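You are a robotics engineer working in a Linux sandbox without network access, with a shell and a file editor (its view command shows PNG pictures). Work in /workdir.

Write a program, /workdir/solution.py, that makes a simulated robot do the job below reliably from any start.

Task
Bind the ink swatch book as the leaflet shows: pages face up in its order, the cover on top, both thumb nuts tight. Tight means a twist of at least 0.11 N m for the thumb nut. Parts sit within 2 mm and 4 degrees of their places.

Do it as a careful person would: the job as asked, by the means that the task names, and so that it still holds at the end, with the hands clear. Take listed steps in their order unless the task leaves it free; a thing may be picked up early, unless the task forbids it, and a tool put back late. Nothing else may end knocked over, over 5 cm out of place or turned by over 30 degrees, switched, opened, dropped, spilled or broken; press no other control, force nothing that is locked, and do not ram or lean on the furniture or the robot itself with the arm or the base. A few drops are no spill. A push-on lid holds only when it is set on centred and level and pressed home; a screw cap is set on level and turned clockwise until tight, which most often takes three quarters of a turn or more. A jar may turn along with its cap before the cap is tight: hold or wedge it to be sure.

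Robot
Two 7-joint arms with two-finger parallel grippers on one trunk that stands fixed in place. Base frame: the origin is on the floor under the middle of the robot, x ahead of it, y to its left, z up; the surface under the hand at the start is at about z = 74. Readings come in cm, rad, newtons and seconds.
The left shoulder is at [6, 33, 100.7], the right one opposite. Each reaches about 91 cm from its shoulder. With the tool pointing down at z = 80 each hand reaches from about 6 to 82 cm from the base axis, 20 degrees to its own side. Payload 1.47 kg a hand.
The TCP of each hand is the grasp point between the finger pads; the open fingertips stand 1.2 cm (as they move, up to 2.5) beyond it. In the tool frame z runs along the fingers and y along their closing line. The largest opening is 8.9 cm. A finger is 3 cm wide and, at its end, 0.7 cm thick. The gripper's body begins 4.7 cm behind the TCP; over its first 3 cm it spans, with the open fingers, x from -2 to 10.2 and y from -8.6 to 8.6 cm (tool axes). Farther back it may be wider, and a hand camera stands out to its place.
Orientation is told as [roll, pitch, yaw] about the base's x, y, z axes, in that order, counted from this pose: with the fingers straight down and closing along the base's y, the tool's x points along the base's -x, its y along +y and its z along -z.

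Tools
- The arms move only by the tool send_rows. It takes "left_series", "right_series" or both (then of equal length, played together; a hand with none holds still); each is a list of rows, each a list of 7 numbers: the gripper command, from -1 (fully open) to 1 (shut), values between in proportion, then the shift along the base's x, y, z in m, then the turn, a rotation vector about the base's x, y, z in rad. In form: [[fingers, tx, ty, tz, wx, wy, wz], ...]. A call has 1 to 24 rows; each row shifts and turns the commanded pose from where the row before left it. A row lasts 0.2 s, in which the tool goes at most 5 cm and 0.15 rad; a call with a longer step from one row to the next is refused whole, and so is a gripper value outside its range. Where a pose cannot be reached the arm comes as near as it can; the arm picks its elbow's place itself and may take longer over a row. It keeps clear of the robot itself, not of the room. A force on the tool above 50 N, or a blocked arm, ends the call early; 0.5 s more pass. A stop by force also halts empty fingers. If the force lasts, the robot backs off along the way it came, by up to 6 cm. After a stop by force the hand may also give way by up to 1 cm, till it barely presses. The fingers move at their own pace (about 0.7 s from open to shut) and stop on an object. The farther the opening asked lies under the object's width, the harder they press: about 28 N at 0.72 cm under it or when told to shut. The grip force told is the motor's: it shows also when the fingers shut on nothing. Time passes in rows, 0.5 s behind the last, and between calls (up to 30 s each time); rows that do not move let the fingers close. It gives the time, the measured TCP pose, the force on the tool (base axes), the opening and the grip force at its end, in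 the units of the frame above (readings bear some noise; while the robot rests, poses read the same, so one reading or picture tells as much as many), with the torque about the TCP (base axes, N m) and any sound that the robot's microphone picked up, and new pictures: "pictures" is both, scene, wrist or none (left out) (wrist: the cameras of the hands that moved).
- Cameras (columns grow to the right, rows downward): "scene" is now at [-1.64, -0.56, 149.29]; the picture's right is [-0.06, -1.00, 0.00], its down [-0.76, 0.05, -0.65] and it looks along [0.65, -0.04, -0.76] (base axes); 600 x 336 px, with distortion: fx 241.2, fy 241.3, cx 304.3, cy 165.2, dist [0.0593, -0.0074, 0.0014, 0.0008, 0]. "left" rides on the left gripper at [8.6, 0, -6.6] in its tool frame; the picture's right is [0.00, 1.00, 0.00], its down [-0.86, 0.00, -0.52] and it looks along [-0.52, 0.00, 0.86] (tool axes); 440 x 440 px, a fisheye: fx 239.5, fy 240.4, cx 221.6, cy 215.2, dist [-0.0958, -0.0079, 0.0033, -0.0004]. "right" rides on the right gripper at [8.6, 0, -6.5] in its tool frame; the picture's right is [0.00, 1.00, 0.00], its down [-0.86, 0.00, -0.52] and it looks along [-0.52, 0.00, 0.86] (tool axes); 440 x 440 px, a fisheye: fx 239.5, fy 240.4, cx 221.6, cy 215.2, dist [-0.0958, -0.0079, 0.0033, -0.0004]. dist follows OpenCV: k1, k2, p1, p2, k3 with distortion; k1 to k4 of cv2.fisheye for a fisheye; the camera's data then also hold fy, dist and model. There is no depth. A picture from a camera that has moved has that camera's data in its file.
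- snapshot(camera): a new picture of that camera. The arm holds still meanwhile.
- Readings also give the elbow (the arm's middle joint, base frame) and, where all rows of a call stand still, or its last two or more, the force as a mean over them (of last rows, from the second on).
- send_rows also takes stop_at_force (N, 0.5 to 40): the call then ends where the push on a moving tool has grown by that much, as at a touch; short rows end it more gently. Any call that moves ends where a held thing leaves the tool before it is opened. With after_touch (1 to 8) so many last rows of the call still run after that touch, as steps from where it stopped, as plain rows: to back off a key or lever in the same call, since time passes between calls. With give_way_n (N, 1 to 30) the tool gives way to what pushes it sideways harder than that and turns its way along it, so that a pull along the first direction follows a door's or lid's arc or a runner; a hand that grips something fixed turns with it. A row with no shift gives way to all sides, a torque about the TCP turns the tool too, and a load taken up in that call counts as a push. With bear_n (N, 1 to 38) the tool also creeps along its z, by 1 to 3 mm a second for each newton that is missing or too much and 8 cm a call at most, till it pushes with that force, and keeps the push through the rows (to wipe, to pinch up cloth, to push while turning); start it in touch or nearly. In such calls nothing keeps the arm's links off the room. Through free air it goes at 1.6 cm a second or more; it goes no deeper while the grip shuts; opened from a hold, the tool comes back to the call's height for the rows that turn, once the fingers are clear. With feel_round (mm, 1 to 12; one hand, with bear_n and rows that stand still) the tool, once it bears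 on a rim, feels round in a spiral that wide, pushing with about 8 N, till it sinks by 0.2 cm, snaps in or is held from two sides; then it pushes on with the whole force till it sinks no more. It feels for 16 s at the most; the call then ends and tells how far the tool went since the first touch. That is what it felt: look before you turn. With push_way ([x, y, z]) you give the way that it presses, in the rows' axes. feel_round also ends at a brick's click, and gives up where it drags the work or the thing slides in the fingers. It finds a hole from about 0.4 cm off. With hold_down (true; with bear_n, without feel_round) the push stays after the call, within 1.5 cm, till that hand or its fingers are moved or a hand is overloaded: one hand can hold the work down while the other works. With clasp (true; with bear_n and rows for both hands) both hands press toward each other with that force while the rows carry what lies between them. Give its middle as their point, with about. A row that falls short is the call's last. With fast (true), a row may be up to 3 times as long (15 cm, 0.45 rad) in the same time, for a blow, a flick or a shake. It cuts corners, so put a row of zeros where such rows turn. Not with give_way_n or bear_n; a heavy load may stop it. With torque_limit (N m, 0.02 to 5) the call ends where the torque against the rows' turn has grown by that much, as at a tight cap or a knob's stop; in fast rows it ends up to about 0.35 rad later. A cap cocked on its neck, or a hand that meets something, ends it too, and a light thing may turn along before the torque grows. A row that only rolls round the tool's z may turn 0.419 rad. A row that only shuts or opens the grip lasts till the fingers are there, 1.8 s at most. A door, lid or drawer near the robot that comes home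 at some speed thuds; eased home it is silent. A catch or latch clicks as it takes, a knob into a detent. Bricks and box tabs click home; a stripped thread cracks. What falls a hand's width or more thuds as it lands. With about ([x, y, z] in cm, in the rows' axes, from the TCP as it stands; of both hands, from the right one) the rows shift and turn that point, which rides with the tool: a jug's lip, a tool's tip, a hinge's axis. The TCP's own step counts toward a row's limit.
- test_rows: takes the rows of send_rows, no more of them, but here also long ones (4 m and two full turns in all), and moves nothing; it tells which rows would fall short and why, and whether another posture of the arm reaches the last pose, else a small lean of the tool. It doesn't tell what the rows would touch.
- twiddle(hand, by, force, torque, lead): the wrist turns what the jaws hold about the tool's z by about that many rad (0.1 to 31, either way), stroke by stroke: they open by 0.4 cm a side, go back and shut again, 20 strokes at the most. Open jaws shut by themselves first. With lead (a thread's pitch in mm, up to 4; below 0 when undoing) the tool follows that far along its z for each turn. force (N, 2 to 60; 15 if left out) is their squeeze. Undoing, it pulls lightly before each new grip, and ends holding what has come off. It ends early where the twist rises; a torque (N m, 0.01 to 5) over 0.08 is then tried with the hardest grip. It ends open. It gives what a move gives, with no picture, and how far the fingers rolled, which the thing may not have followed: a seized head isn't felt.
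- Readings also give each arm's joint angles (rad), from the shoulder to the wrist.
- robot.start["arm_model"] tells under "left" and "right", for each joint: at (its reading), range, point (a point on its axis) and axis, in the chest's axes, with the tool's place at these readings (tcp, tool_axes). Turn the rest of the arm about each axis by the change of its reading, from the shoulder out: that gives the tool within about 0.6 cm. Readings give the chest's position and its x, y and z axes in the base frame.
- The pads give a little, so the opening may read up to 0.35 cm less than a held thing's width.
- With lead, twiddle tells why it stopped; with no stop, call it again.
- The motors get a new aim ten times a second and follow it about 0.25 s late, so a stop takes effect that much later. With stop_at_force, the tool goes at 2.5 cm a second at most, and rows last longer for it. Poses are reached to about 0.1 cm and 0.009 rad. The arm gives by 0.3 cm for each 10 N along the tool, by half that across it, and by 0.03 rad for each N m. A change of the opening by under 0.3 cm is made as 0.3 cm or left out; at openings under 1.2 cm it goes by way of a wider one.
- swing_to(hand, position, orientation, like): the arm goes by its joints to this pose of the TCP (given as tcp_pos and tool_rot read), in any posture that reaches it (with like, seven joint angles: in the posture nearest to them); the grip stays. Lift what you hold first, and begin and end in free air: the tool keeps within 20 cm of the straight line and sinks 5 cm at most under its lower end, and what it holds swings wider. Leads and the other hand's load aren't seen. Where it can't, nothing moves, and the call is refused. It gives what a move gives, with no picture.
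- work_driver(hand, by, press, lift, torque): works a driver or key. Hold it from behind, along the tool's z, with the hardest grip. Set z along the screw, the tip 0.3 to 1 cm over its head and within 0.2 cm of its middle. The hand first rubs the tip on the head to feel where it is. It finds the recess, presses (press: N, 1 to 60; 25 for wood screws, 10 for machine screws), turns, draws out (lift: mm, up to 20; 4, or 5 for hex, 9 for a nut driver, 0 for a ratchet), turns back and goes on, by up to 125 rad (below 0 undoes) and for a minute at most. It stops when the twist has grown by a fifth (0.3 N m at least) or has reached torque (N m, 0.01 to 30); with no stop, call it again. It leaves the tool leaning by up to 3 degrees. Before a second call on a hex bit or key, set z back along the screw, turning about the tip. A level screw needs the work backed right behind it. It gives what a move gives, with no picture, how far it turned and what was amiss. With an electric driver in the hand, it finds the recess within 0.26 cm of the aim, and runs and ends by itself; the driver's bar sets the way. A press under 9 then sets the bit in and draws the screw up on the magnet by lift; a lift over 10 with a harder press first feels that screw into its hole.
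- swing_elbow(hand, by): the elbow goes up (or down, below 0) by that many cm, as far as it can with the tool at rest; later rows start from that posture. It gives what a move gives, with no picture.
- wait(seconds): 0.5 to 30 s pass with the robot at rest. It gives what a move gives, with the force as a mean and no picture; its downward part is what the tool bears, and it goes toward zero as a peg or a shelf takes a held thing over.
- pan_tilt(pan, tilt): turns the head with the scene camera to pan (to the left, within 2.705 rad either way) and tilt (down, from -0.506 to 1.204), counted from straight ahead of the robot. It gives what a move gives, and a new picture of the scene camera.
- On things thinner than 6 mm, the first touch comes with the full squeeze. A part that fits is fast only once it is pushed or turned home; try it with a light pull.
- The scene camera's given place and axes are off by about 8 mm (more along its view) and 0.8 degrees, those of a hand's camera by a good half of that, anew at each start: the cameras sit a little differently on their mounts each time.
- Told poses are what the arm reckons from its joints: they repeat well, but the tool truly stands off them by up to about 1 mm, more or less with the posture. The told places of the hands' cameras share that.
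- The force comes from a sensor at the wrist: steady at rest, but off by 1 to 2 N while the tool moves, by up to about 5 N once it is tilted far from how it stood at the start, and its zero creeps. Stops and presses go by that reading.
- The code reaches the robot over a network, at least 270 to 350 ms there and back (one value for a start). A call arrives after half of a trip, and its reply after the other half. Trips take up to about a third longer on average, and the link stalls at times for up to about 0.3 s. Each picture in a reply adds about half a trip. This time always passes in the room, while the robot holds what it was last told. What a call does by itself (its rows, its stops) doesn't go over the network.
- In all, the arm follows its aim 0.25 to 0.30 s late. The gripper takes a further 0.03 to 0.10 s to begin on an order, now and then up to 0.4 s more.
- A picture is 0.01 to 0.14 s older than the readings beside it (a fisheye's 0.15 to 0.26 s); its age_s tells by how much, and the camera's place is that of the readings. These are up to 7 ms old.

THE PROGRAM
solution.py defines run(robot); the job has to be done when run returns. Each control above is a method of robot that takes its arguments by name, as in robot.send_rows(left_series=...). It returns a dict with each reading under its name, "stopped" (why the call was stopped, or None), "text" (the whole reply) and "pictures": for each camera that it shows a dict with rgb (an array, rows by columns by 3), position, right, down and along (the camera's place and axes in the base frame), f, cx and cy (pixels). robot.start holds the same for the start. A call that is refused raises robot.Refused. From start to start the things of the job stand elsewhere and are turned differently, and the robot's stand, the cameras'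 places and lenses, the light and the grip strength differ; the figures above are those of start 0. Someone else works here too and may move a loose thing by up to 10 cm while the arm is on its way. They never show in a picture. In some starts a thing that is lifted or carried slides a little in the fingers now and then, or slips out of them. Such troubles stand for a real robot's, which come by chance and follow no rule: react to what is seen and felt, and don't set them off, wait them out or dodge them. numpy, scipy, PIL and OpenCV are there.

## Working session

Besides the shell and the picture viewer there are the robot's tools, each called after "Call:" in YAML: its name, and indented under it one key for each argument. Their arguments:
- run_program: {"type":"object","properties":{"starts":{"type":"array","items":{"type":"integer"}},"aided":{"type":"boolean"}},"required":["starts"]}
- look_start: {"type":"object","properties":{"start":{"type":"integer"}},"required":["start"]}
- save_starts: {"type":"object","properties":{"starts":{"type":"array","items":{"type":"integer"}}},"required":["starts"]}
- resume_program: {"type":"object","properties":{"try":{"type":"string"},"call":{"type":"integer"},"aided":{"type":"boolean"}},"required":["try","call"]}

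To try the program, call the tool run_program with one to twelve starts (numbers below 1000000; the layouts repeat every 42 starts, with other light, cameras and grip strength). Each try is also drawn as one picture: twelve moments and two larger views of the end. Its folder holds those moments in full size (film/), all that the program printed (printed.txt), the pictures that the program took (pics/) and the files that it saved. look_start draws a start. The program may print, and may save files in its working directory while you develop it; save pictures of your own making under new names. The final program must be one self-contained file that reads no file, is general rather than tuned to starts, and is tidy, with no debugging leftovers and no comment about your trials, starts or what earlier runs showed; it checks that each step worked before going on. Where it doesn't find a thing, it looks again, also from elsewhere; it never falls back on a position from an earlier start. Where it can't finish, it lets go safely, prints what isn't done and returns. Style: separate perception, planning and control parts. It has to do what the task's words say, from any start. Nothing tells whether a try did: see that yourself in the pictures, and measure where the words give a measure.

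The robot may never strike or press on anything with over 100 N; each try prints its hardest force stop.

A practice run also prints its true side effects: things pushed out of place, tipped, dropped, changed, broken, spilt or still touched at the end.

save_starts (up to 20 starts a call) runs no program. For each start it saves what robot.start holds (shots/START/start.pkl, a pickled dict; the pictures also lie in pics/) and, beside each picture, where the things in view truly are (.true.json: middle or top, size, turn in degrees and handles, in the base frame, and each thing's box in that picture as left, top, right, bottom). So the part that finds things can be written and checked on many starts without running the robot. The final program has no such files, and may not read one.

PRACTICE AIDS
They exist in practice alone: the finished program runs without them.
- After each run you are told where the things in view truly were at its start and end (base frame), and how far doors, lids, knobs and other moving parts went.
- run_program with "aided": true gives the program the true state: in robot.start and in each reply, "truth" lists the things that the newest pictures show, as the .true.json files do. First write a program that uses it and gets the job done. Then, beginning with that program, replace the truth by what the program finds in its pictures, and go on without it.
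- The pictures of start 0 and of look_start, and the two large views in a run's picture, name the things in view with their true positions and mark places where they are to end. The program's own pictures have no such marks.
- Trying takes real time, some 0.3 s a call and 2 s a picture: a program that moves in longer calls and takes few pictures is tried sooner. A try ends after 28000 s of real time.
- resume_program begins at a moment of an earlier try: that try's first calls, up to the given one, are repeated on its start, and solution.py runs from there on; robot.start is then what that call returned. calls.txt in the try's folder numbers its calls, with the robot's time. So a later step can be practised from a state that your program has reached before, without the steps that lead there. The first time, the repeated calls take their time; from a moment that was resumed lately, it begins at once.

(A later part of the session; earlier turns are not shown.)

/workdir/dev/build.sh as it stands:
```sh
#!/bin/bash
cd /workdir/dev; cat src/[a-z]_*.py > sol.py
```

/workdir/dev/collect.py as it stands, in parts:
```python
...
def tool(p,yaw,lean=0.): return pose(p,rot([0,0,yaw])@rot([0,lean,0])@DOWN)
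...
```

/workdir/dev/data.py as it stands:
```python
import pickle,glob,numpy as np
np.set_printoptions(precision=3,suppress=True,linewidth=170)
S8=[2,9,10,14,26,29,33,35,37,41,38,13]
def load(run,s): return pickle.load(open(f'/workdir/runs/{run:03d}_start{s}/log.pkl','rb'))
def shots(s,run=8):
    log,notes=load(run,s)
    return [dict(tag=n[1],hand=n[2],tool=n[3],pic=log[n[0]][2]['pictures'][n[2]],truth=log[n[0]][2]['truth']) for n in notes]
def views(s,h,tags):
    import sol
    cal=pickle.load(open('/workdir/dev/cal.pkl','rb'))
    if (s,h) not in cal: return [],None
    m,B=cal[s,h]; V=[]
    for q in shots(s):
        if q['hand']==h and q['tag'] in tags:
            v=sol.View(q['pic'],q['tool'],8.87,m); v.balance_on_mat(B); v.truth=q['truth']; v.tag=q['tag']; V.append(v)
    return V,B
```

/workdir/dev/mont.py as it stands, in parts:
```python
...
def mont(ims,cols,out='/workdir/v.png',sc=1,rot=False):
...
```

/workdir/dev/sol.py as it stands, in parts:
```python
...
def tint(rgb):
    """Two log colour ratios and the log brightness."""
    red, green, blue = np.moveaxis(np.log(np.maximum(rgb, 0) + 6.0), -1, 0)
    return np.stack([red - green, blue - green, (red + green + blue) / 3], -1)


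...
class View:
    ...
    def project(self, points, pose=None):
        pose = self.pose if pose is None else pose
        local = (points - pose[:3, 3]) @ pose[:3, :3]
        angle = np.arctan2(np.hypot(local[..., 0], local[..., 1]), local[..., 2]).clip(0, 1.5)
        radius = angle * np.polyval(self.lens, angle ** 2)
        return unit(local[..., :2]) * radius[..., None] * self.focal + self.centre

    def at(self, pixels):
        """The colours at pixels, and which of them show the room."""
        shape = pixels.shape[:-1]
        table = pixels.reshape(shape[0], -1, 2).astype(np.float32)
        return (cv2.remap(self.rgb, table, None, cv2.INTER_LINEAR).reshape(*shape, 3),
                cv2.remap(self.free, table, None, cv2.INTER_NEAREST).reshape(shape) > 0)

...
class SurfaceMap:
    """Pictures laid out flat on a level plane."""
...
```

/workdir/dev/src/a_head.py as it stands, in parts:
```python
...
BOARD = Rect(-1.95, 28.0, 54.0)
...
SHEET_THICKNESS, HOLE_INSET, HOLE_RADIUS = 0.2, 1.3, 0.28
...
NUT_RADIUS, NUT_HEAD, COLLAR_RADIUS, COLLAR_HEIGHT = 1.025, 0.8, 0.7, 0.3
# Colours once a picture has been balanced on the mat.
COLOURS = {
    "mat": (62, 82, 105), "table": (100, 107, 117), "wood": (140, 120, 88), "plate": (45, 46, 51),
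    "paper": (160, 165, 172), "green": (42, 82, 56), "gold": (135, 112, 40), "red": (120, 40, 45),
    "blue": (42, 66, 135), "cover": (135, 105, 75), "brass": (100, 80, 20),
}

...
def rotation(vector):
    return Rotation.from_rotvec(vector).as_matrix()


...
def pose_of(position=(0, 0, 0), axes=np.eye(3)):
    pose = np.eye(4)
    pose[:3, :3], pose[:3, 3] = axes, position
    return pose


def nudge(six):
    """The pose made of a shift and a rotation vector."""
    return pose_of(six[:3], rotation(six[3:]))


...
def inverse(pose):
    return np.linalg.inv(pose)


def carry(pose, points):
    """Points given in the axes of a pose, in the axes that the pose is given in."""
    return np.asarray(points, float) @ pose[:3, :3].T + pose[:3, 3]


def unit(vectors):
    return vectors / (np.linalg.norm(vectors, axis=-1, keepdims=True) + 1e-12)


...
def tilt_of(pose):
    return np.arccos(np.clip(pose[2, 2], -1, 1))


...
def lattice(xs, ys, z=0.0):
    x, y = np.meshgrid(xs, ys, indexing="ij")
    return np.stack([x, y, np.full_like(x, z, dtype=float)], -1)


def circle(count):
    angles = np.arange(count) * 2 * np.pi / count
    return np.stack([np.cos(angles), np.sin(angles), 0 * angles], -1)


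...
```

View /workdir/v.png

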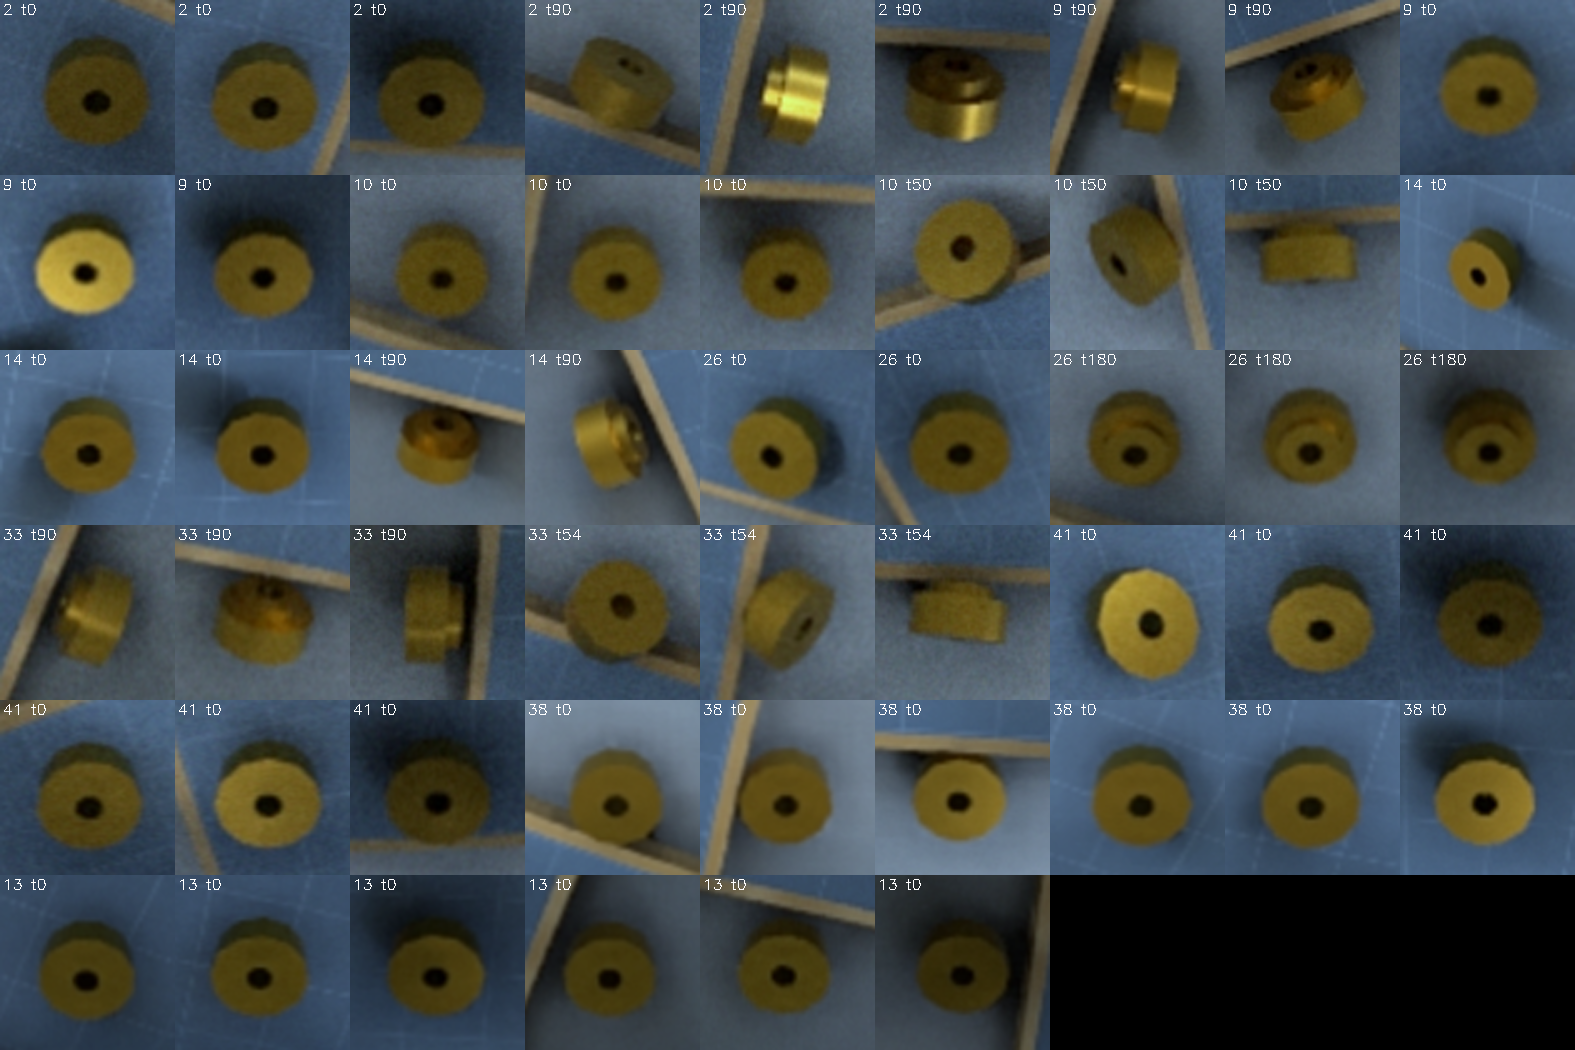

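```bash
cd /workdir/dev && python3 - <<'E'
import re
p='src/a_head.py'; s=open(p).read()
a=s.index('COLOURS = {'); b=s.index('}',a)
s=s[:a]+'''COLOURS = {
    "mat": (62, 82, 105), "table": (92, 105, 116), "wood": (122, 113, 86), "plate": (37, 40, 43),
    "paper": (159, 174, 181), "green": (50, 82, 65), "gold": (140, 126, 62), "red": (103, 42, 44),
    "blue": (48, 73, 129), "cover": (113, 98, 72),
'''+s[b:]
open(p,'w').write(s)
E
cat > src/c_nut.py <<'E'

# ---- Thumb nuts

def brassiness(rgb):
    """From 0 to 1, how much pixels look like brass, which is yellower than wood or card in any light."""
    redness, blueness, _ = np.moveaxis(tint(rgb), -1, 0)
    return np.clip((-0.33 - blueness) / 0.2, 0, 1) * (redness < 0.9)


def spot_nuts(views, board):
    """Rough places of the nuts that the pictures show, the clearest first."""
    surface = SurfaceMap(views, carry(board, (BOARD.x, 0, 0)), (32, 45))
    disc = cv2.getStructuringElement(cv2.MORPH_ELLIPSE, (7, 7)).astype(np.float32)
    share = cv2.filter2D(brassiness(surface.rgb) * surface.seen, -1, disc / disc.sum())
    count, labels = cv2.connectedComponents((share > 0.5).astype(np.uint8))
    blobs = [labels == k for k in range(1, count)]
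    blobs = sorted((blob for blob in blobs if 0.5 < blob.sum() * surface.CELL ** 2 < 12), key=lambda b: -share[b].max())
    return [surface.points[blob].mean(0) for blob in blobs]


class NutPatch:
    """The part of a picture round a nut, to compare with the silhouette of a pose."""

    HEAD = np.concatenate([NUT_RADIUS * circle(16) + side * NUT_HEAD / 2 * Z for side in (1, -1)])
    COLLAR = np.concatenate([COLLAR_RADIUS * circle(12) - depth * Z for depth in (0, NUT_HEAD / 2 + COLLAR_HEIGHT)])
    FACES = ((1, NUT_HEAD / 2), (-1, NUT_HEAD / 2 + COLLAR_HEIGHT))

    def __init__(self, view, place, radius):
        half = int(radius * view.focal[0] / np.linalg.norm(place - view.pose[:3, 3]))
        steps = np.arange(-half, half + 1.0, 1.5)
        pixels = lattice(steps, steps)[..., :2] + view.project(place)
        rgb, seen = view.at(pixels)
        brass = brassiness(rgb) * seen
        solid = cv2.morphologyEx(brass, cv2.MORPH_CLOSE, cv2.getStructuringElement(cv2.MORPH_ELLIPSE, (11, 11)))
        brightness = rgb[..., 0] / (np.median(rgb[..., 0][brass > 0.5]) if np.any(brass > 0.5) else 255)
        dark = np.clip((0.8 - brightness) / 0.5, 0, 1) * (cv2.erode(solid, np.ones((5, 5))) > 0.5)
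        self.view, self.pixels = view, pixels[seen].astype(np.float32)
        self.brass, self.dark = np.maximum(brass, dark)[seen], dark[seen]

    def covered(self, points):
        hull = cv2.convexHull(self.view.project(points).astype(np.float32))[:, 0]
        normals = unit(np.roll(hull, -1, 0) - hull)[:, ::-1] * np.float32([1, -1])
        distance = (normals @ self.pixels.T - np.sum(normals * hull, 1)[:, None]).max(0)
        return np.clip(0.5 - distance / 3, 0, 1)

    def misses(self, pose):
        body = np.maximum(self.covered(carry(pose, self.HEAD)), self.covered(carry(pose, self.COLLAR)))
        eye = unit(carry(inverse(pose), self.view.pose[:3, 3]))
        side, height = self.FACES[int(eye[2] < 0)]
        bore = self.covered(carry(pose, HOLE_RADIUS * circle(10) + side * height * Z)) * min(1, 2 * abs(eye[2]))
        return np.concatenate([body - self.brass, bore - self.dark])


def fit_nut(patches, guess, leeway):
    """Refines a nut's pose; gives it and the mismatch as a share of the brass in sight."""
    def misses(trial):
        pose = guess @ nudge((trial - 1) * leeway)
        return np.concatenate([patch.misses(pose) for patch in patches] + [2 * (trial - 1)])

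    result = least_squares(misses, np.ones(6), diff_step=0.01, max_nfev=12, ftol=1e-3)
    return guess @ nudge((result.x - 1) * leeway), 2 * result.cost / max(sum(p.brass.sum() for p in patches), 1)


def nut_patches(views, place, radius):
    return [patch for patch in (NutPatch(view, place, radius) for view in views) if patch.brass.sum() > 60]


def measure_nut(views, place):
    """The pose of the nut near a place, however it lies, from close pictures; or None."""
    patches = nut_patches(views, place, 2.6)
    if len(patches) < 2:
        return None
    place = fit_nut(patches, pose_of(place), np.array([1, 1, 1, 0, 0, 0]))[0][:3, 3]
    patches = nut_patches(views, place, 1.7)
    if len(patches) < 2:
        return None
    tips = [0 * X, np.pi * X] + [angle * axis for angle in (0.8, 1.6) for axis in circle(6)] + list(2.4 * circle(3))
    leeway = np.array([1, 1, 1, 1, 1, 0])
    fits = [fit_nut(patches, pose_of(place, rotation(tip)), leeway) for tip in tips]
    pose, mismatch = min(fits, key=lambda fit: fit[1])
    return pose if mismatch < 0.35 else None

E
./build.sh; cat > t4.py <<'E'
from data import *; from mont import *; from sol import *
import sol,time
F=[]
def spy(*a):
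    r=fit_nut(*a); F.append(r); return r
sol.fit_nut=spy
for s in S8:
    for h in ('left','right'):
        V,B=views(s,h,('nut',))
        if not V: continue
        print(s,h,'spots',np.round(spot_nuts(views(s,h,('over',))[0],B),1)[:,:2].tolist())
        G={}
        for v in V:
            t=min([t for t in v.truth if t['name']=='thumb nut'],key=lambda t:np.linalg.norm(t['centre']-v.tool[:3,3]))
            G.setdefault((tuple(t['centre']),t['tilt']),[]).append(v)
        for (c,t),vs in G.items():
            F.clear(); t0=time.time()
            p=min(spot_nuts(vs[:1],B),key=lambda p:np.linalg.norm(p-c))
            P=measure_nut(vs,p)
            if P is None: print('   ',c,t,None,[round(f[1],2) for f in F]); continue
            alt=min([f[1] for f in F[1:] if f[0][:3,2]@P[:3,2]<.9])
            print('   ',len(vs),t,'err',(P[:3,3]-.15*P[:3,2]-c).round(2),'tilt %.0f'%np.degrees(tilt_of(P)),'mis %.3f alt %.3f'%(min(f[1] for f in F[1:]),alt),'%.1fs'%(time.time()-t0))
E
python3 t4.py
```

```text
2 left spots [[49.5, 19.3], [84.3, 0.5], [85.9, -11.9], [87.1, 16.4], [89.4, 23.4], [84.0, 6.8], [46.5, 8.4], [87.0, -2.2], [80.3, -2.3]]
    3 0 err [-0.09  0.15  0.05] tilt 2 mis 0.096 alt 0.128 3.2s
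    3 90 err [-0.02  0.14  0.03] tilt 90 mis 0.098 alt 0.131 2.4s
9 left spots [[86.2, -23.3], [88.8, -1.6], [88.8, -9.5], [85.4, -16.8], [68.7, 23.8], [55.9, -13.3], [86.6, -7.0], [82.1, -9.3], [81.1, -22.0]]
    2 90 err [-0.01  0.15 -0.08] tilt 90 mis 0.056 alt 0.136 1.7s
9 right spots [[55.8, -13.0], [85.1, -19.3], [84.3, -13.1], [85.3, -29.7], [87.0, -3.7], [89.3, -0.9], [92.2, 6.4], [80.9, -22.3], [82.0, -7.3], [65.2, 1.2]]
    3 0 err [-0.08  0.03 -0.04] tilt 5 mis 0.079 alt 0.109 3.0s
10 left spots [[50.7, 14.7], [92.5, -6.3], [91.2, -23.0], [90.6, -16.5], [95.1, -0.4], [90.6, -33.3], [51.9, -1.4], [86.0, -21.2], [87.4, -8.3]]
    3 0 err [-0.05  0.08  0.27] tilt 5 mis 0.060 alt 0.084 2.4s
10 right spots [[90.2, -18.3], [89.9, -12.1], [89.8, -28.9], [95.3, 0.5], [98.1, 8.0], [85.7, -22.3], [88.0, -6.1], [70.4, -3.7]]
    3 50 err [ 0.08  0.11 -0.33] tilt 52 mis 0.064 alt 0.122 3.1s
14 left spots [[76.4, 23.5], [50.8, 7.2], [90.8, -6.7], [90.9, 1.5], [87.6, -20.5], [87.0, -13.9]]
    3 0 err [-0.06  0.06  0.18] tilt 7 mis 0.091 alt 0.112 2.6s
    2 90 err [0.01 0.09 0.04] tilt 88 mis 0.059 alt 0.110 2.0s
26 left spots [[45.3, 18.6], [73.0, 26.0], [88.7, -12.1], [87.9, -5.4], [89.9, 5.0], [92.5, 11.2], [88.4, -22.5], [83.0, -12.9], [84.3, 2.8]]
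    2 0 err [ 0.05 -0.09  0.24] tilt 8 mis 0.096 alt 0.115 2.0s
    3 180 err [ 0.06 -0.03  0.21] tilt 179 mis 0.078 alt 0.089 2.8s
33 left spots [[58.0, 28.3], [89.0, -20.1], [91.8, 2.2], [91.5, -6.1], [47.1, 8.6], [87.9, -13.3]]
    3 90 err [-0.04  0.03  0.03] tilt 89 mis 0.074 alt 0.149 2.3s
    3 54 err [ 0.09  0.07 -0.06] tilt 57 mis 0.071 alt 0.119 3.0s
41 right spots [[95.9, -29.8], [95.8, -19.3], [95.3, -13.0], [100.2, -0.5], [102.9, 7.2], [91.4, -18.5]]
    3 0 err [ 0.16 -0.    0.16] tilt 13 mis 0.098 alt 0.120 3.1s
    3 0 err [ 0.05 -0.    0.16] tilt 7 mis 0.096 alt 0.128 3.2s
38 left spots [[46.7, 8.0], [51.0, 3.1], [88.1, -4.4], [86.9, 2.9], [89.3, 12.7], [87.7, -14.8], [91.9, 19.0], [83.9, 10.2], [82.6, -4.8]]
    3 0 err [0.1  0.1  0.25] tilt 10 mis 0.061 alt 0.089 3.0s
    3 0 err [0.01 0.09 0.18] tilt 1 mis 0.094 alt 0.120 2.6s
13 left spots [[61.3, 18.9], [96.4, -1.7], [92.1, -24.4], [93.7, -7.8], [91.4, -34.7], [91.6, -17.9], [96.7, -10.9], [88.6, -8.6]]
    3 0 err [0.04 0.02 0.12] tilt 3 mis 0.087 alt 0.119 2.4s
    3 0 err [ 0.07 -0.03  0.15] tilt 1 mis 0.047 alt 0.073 2.1s
```

```bash
cd /workdir/dev && cat > t5.py <<'E'
from data import *; from mont import *; from sol import *
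ims=[]
for s,h,tt in [(2,'left',0),(2,'left',90),(33,'left',90),(26,'left',180),(41,'right',0),(38,'left',0)]:
    V,B=views(s,h,('nut',)); vs=[]
    for v in V:
        t=min([t for t in v.truth if t['name']=='thumb nut'],key=lambda t:np.linalg.norm(t['centre']-v.tool[:3,3]))
        if t['tilt']==tt and len(vs)<3: vs.append(v); c=np.array(t['centre'])
    P=measure_nut(vs,c)
    for v in vs[1:]:
        u=v.project(P[:3,3]); st=(np.arange(280)-140)/5
        px=lattice(st,st)[...,:2].transpose(1,0,2)+u; rgb,_=v.at(px)
        for im in (np.clip(rgb*1.6,0,255).astype(np.uint8),cv2.applyColorMap(np.clip(-tint(rgb)[...,1]*200+50,0,255).astype(np.uint8),cv2.COLORMAP_JET)[...,::-1].copy()):
            for pts in (NutPatch.HEAD,NutPatch.COLLAR):
                for q in (v.project(carry(P,pts))-u)*5+140: cv2.circle(im,tuple(q.round().astype(int)),1,(255,255,255),-1)
            ims.append(im)
mont(ims,6)
E
python3 t5.py
```

```text
(no output)
```

View /workdir/v.png

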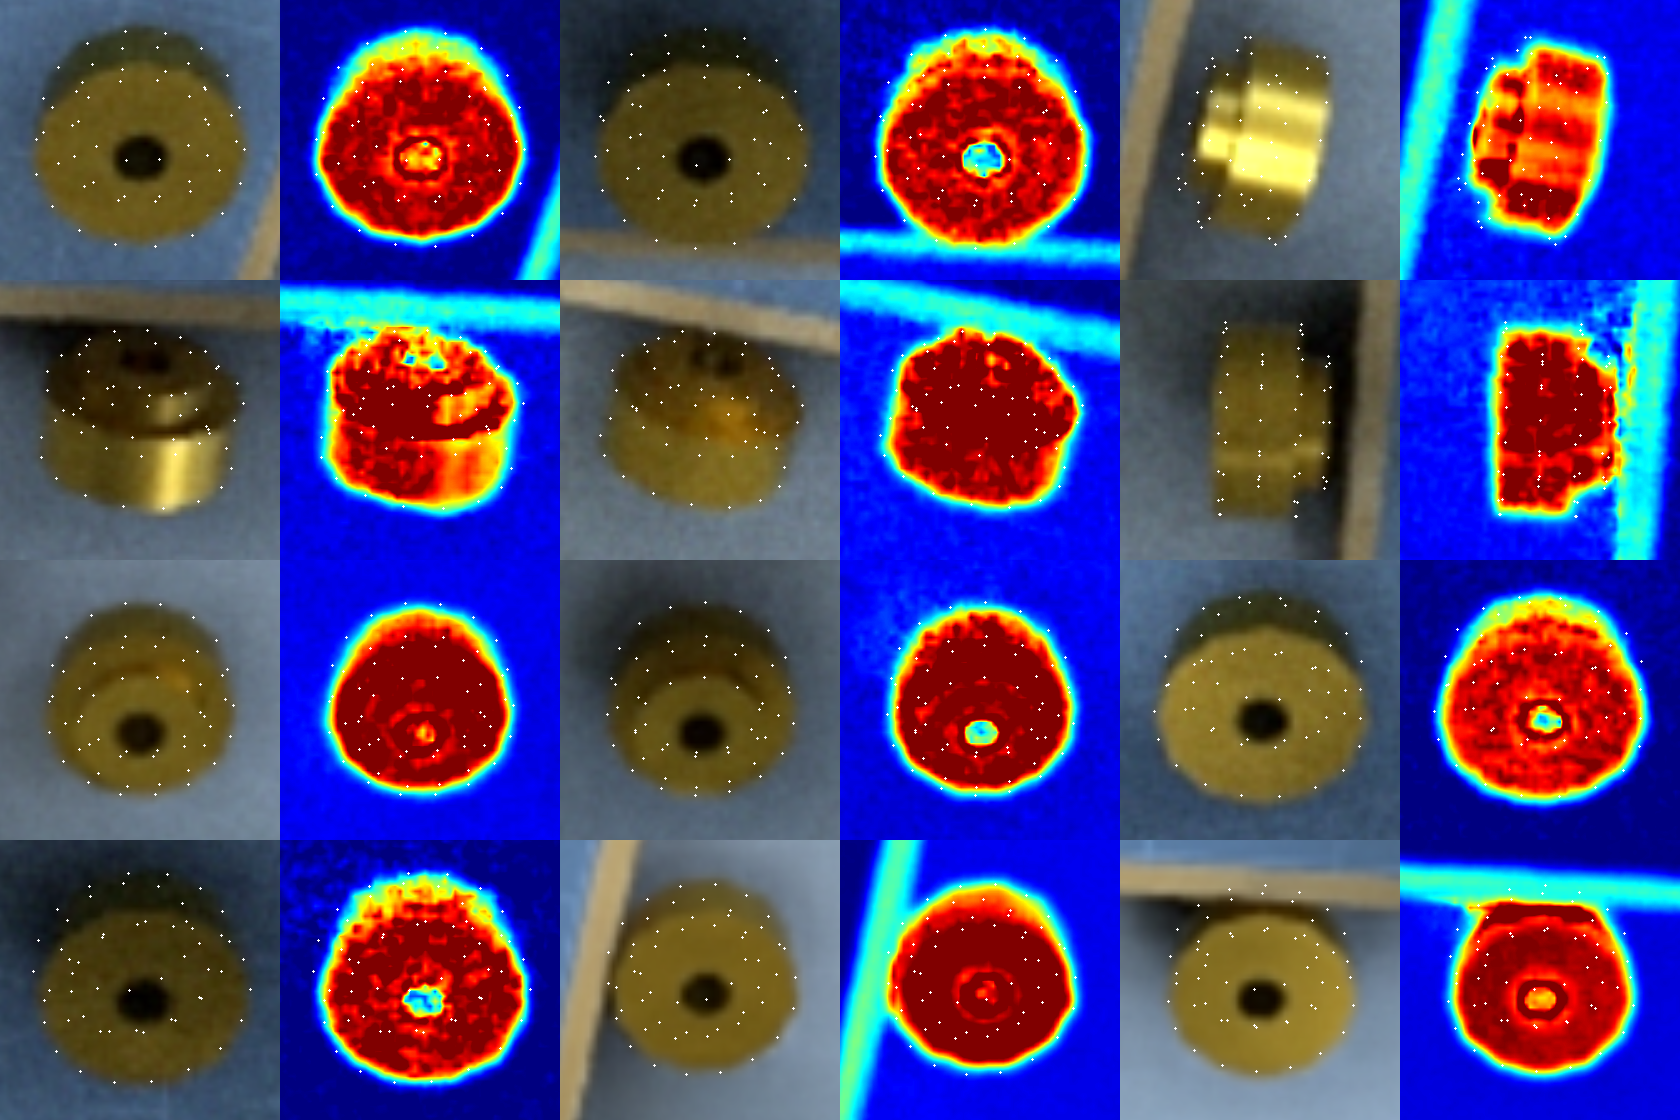

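```bash
cd /workdir/dev; ls -la . src; cat src/a_head.py
```

```text
.:
total 104
drwxr-xr-x 3 agent agent  4096 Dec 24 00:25 .
drwxr-xr-x 7 agent agent  4096 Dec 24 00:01 ..
-rw-r--r-- 1 agent agent  1454 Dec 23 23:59 base.py
-rwxr-xr-x 1 agent agent    57 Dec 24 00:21 build.sh
-rw-r--r-- 1 agent agent  6365 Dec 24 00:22 cal.pkl
-rw-r--r-- 1 agent agent  1770 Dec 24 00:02 cam.py
-rw-r--r-- 1 agent agent  3494 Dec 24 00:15 collect.py
-rw-r--r-- 1 agent agent   753 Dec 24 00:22 data.py
-rw-r--r-- 1 agent agent  2591 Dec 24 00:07 fit0.py
-rw-r--r-- 1 agent agent  2605 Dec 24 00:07 fit1.py
-rw-r--r-- 1 agent agent   540 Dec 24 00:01 mont.py
-rw-r--r-- 1 agent agent   641 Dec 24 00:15 rec.py
-rw-r--r-- 1 agent agent 23016 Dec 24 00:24 sol.py
drwxr-xr-x 2 agent agent  4096 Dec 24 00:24 src
-rw-r--r-- 1 agent agent   919 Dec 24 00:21 t1.py
-rw-r--r-- 1 agent agent  1674 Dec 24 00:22 t2.py
-rw-r--r-- 1 agent agent   595 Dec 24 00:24 t3.py
-rw-r--r-- 1 agent agent  1081 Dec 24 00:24 t4.py
-rw-r--r-- 1 agent agent   973 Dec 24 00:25 t5.py
-rw-r--r-- 1 agent agent   240 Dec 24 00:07 x0.npy

src:
total 40
drwxr-xr-x 2 agent agent  4096 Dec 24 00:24 .
drwxr-xr-x 3 agent agent  4096 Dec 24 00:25 ..
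-rw-r--r-- 1 agent agent  4714 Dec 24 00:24 a_head.py
-rw-r--r-- 1 agent agent 14041 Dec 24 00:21 b_see.py
-rw-r--r-- 1 agent agent  4261 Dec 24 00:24 c_nut.py
"""Binds the ink swatch book: pages and cover onto the posts, then both thumb nuts tight.

Lengths are in cm, angles in rad, poses are 4 x 4 matrices in the base frame.
The file has five parts: known shapes, perception, planning, control and the job.
"""
from collections import namedtuple
from itertools import permutations, product

import cv2
import numpy as np
from scipy.ndimage import gaussian_filter1d
from scipy.optimize import least_squares, minimize
from scipy.spatial.transform import Rotation

# =============================================================================
# Known shapes and geometry
# =============================================================================

Rect = namedtuple("Rect", "x depth length")  # middle along x, size along x, size along y
Sheet = namedtuple("Sheet", "name outline label")

# Board axes: the origin is the middle of the top of the wooden frame round the
# binding plate, x points to the book's spine. A sheet's axes lie likewise on its top.
FRAME = Rect(0, 8.2, 15.7)
POCKET = Rect(0, 5.8, 13.3)
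BOARD = Rect(-1.95, 28.0, 54.0)
MAT = Rect(-1.95, 27.2, 53.2)
MAT_Z, TABLE_Z, RISER_Z, POST_TIP_Z = -0.3, -1.2, 0.5, 2.1
POST_X, POST_Y = 1.55, 4.6

SHEET_THICKNESS, HOLE_INSET, HOLE_RADIUS = 0.2, 1.3, 0.28
PAGES = [Sheet(name, Rect(0, depth, 13.2), Rect(-0.6, depth - 2.4, 12.0))
         for name, depth in (("green", 5.4), ("gold", 4.8), ("red", 4.2), ("blue", 3.6))]
COVER = Sheet("cover", Rect(0, 3.0, 13.2), Rect(0, 1.8, 6.0))

# Nut axes: the origin is the middle of its head, z points away from its collar.
NUT_RADIUS, NUT_HEAD, COLLAR_RADIUS, COLLAR_HEIGHT = 1.025, 0.8, 0.7, 0.3

# Colours once a picture has been balanced on the mat.
COLOURS = {
    "mat": (62, 82, 105), "table": (92, 105, 116), "wood": (122, 113, 86), "plate": (37, 40, 43),
    "paper": (159, 174, 181), "green": (50, 82, 65), "gold": (140, 126, 62), "red": (103, 42, 44),
    "blue": (48, 73, 129), "cover": (113, 98, 72),
}

TABLE_GUESS = 74.0
FULL_OPENING = 8.87
X, Y, Z = np.eye(3)
TOOL_DOWN = np.diag([-1.0, 1.0, -1.0])


class Trouble(Exception):
    """A step did not work out."""


def rotation(vector):
    return Rotation.from_rotvec(vector).as_matrix()


def rotation_vector(matrix):
    return Rotation.from_matrix(matrix).as_rotvec()


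def pose_of(position=(0, 0, 0), axes=np.eye(3)):
    pose = np.eye(4)
    pose[:3, :3], pose[:3, 3] = axes, position
    return pose


def nudge(six):
    """The pose made of a shift and a rotation vector."""
    return pose_of(six[:3], rotation(six[3:]))


def shifted(pose, shift):
    return pose_of(shift) @ pose


def inverse(pose):
    return np.linalg.inv(pose)


def carry(pose, points):
    """Points given in the axes of a pose, in the axes that the pose is given in."""
    return np.asarray(points, float) @ pose[:3, :3].T + pose[:3, 3]


def unit(vectors):
    return vectors / (np.linalg.norm(vectors, axis=-1, keepdims=True) + 1e-12)


def yaw_of(pose):
    return np.arctan2(pose[1, 0], pose[0, 0])


def tilt_of(pose):
    return np.arccos(np.clip(pose[2, 2], -1, 1))


def gap(a, b):
    """Distance and angle between two poses."""
    return np.linalg.norm(a[:3, 3] - b[:3, 3]), np.linalg.norm(rotation_vector(a[:3, :3] @ b[:3, :3].T))


def grown(rect, margin):
    return Rect(rect.x, rect.depth + 2 * margin, rect.length + 2 * margin)


def outside(rect, points):
    """How far points lie outside a rectangle (below 0: inside)."""
    return np.maximum(np.abs(points[..., 0] - rect.x) - rect.depth / 2, np.abs(points[..., 1]) - rect.length / 2)


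def lattice(xs, ys, z=0.0):
    x, y = np.meshgrid(xs, ys, indexing="ij")
    return np.stack([x, y, np.full_like(x, z, dtype=float)], -1)


def circle(count):
    angles = np.arange(count) * 2 * np.pi / count
    return np.stack([np.cos(angles), np.sin(angles), 0 * angles], -1)


def tip_depth(opening):
    """How far the fingertips stand beyond the TCP; they swing on 5.5 cm links."""
    return np.sqrt(5.5 ** 2 - (opening / 2 - 0.9) ** 2) - 3.0


def gripper_boxes(opening):
    """Corners of boxes round the fingers and the body, in tool axes."""
    half, tip = opening / 2, tip_depth(opening)
    finger = [((-1.0, 1.0), (half, half + 0.7), (tip - 2.0, tip)),
              ((-1.6, 1.6), (half, half + 0.7), (tip - 4.5, tip - 1.2)),
              ((-1.2, 1.2), (half, half + 1.4), (tip - 4.5, tip - 1.7)),
              ((-1.8, 1.8), (half, half + 2.2), (tip - 7.0, tip - 3.6)),
              ((-1.5, 1.5), (half, half + 4.4), (tip - 7.0, tip - 5.0))]
    boxes = [np.array(list(product(*box))) * [1, side, 1] for box in finger for side in (1, -1)]
    return boxes + [np.array(list(product((-2, 3.8), np.linspace(-5.5, 5.5, 9), (-6.0, -4.5))))]
```

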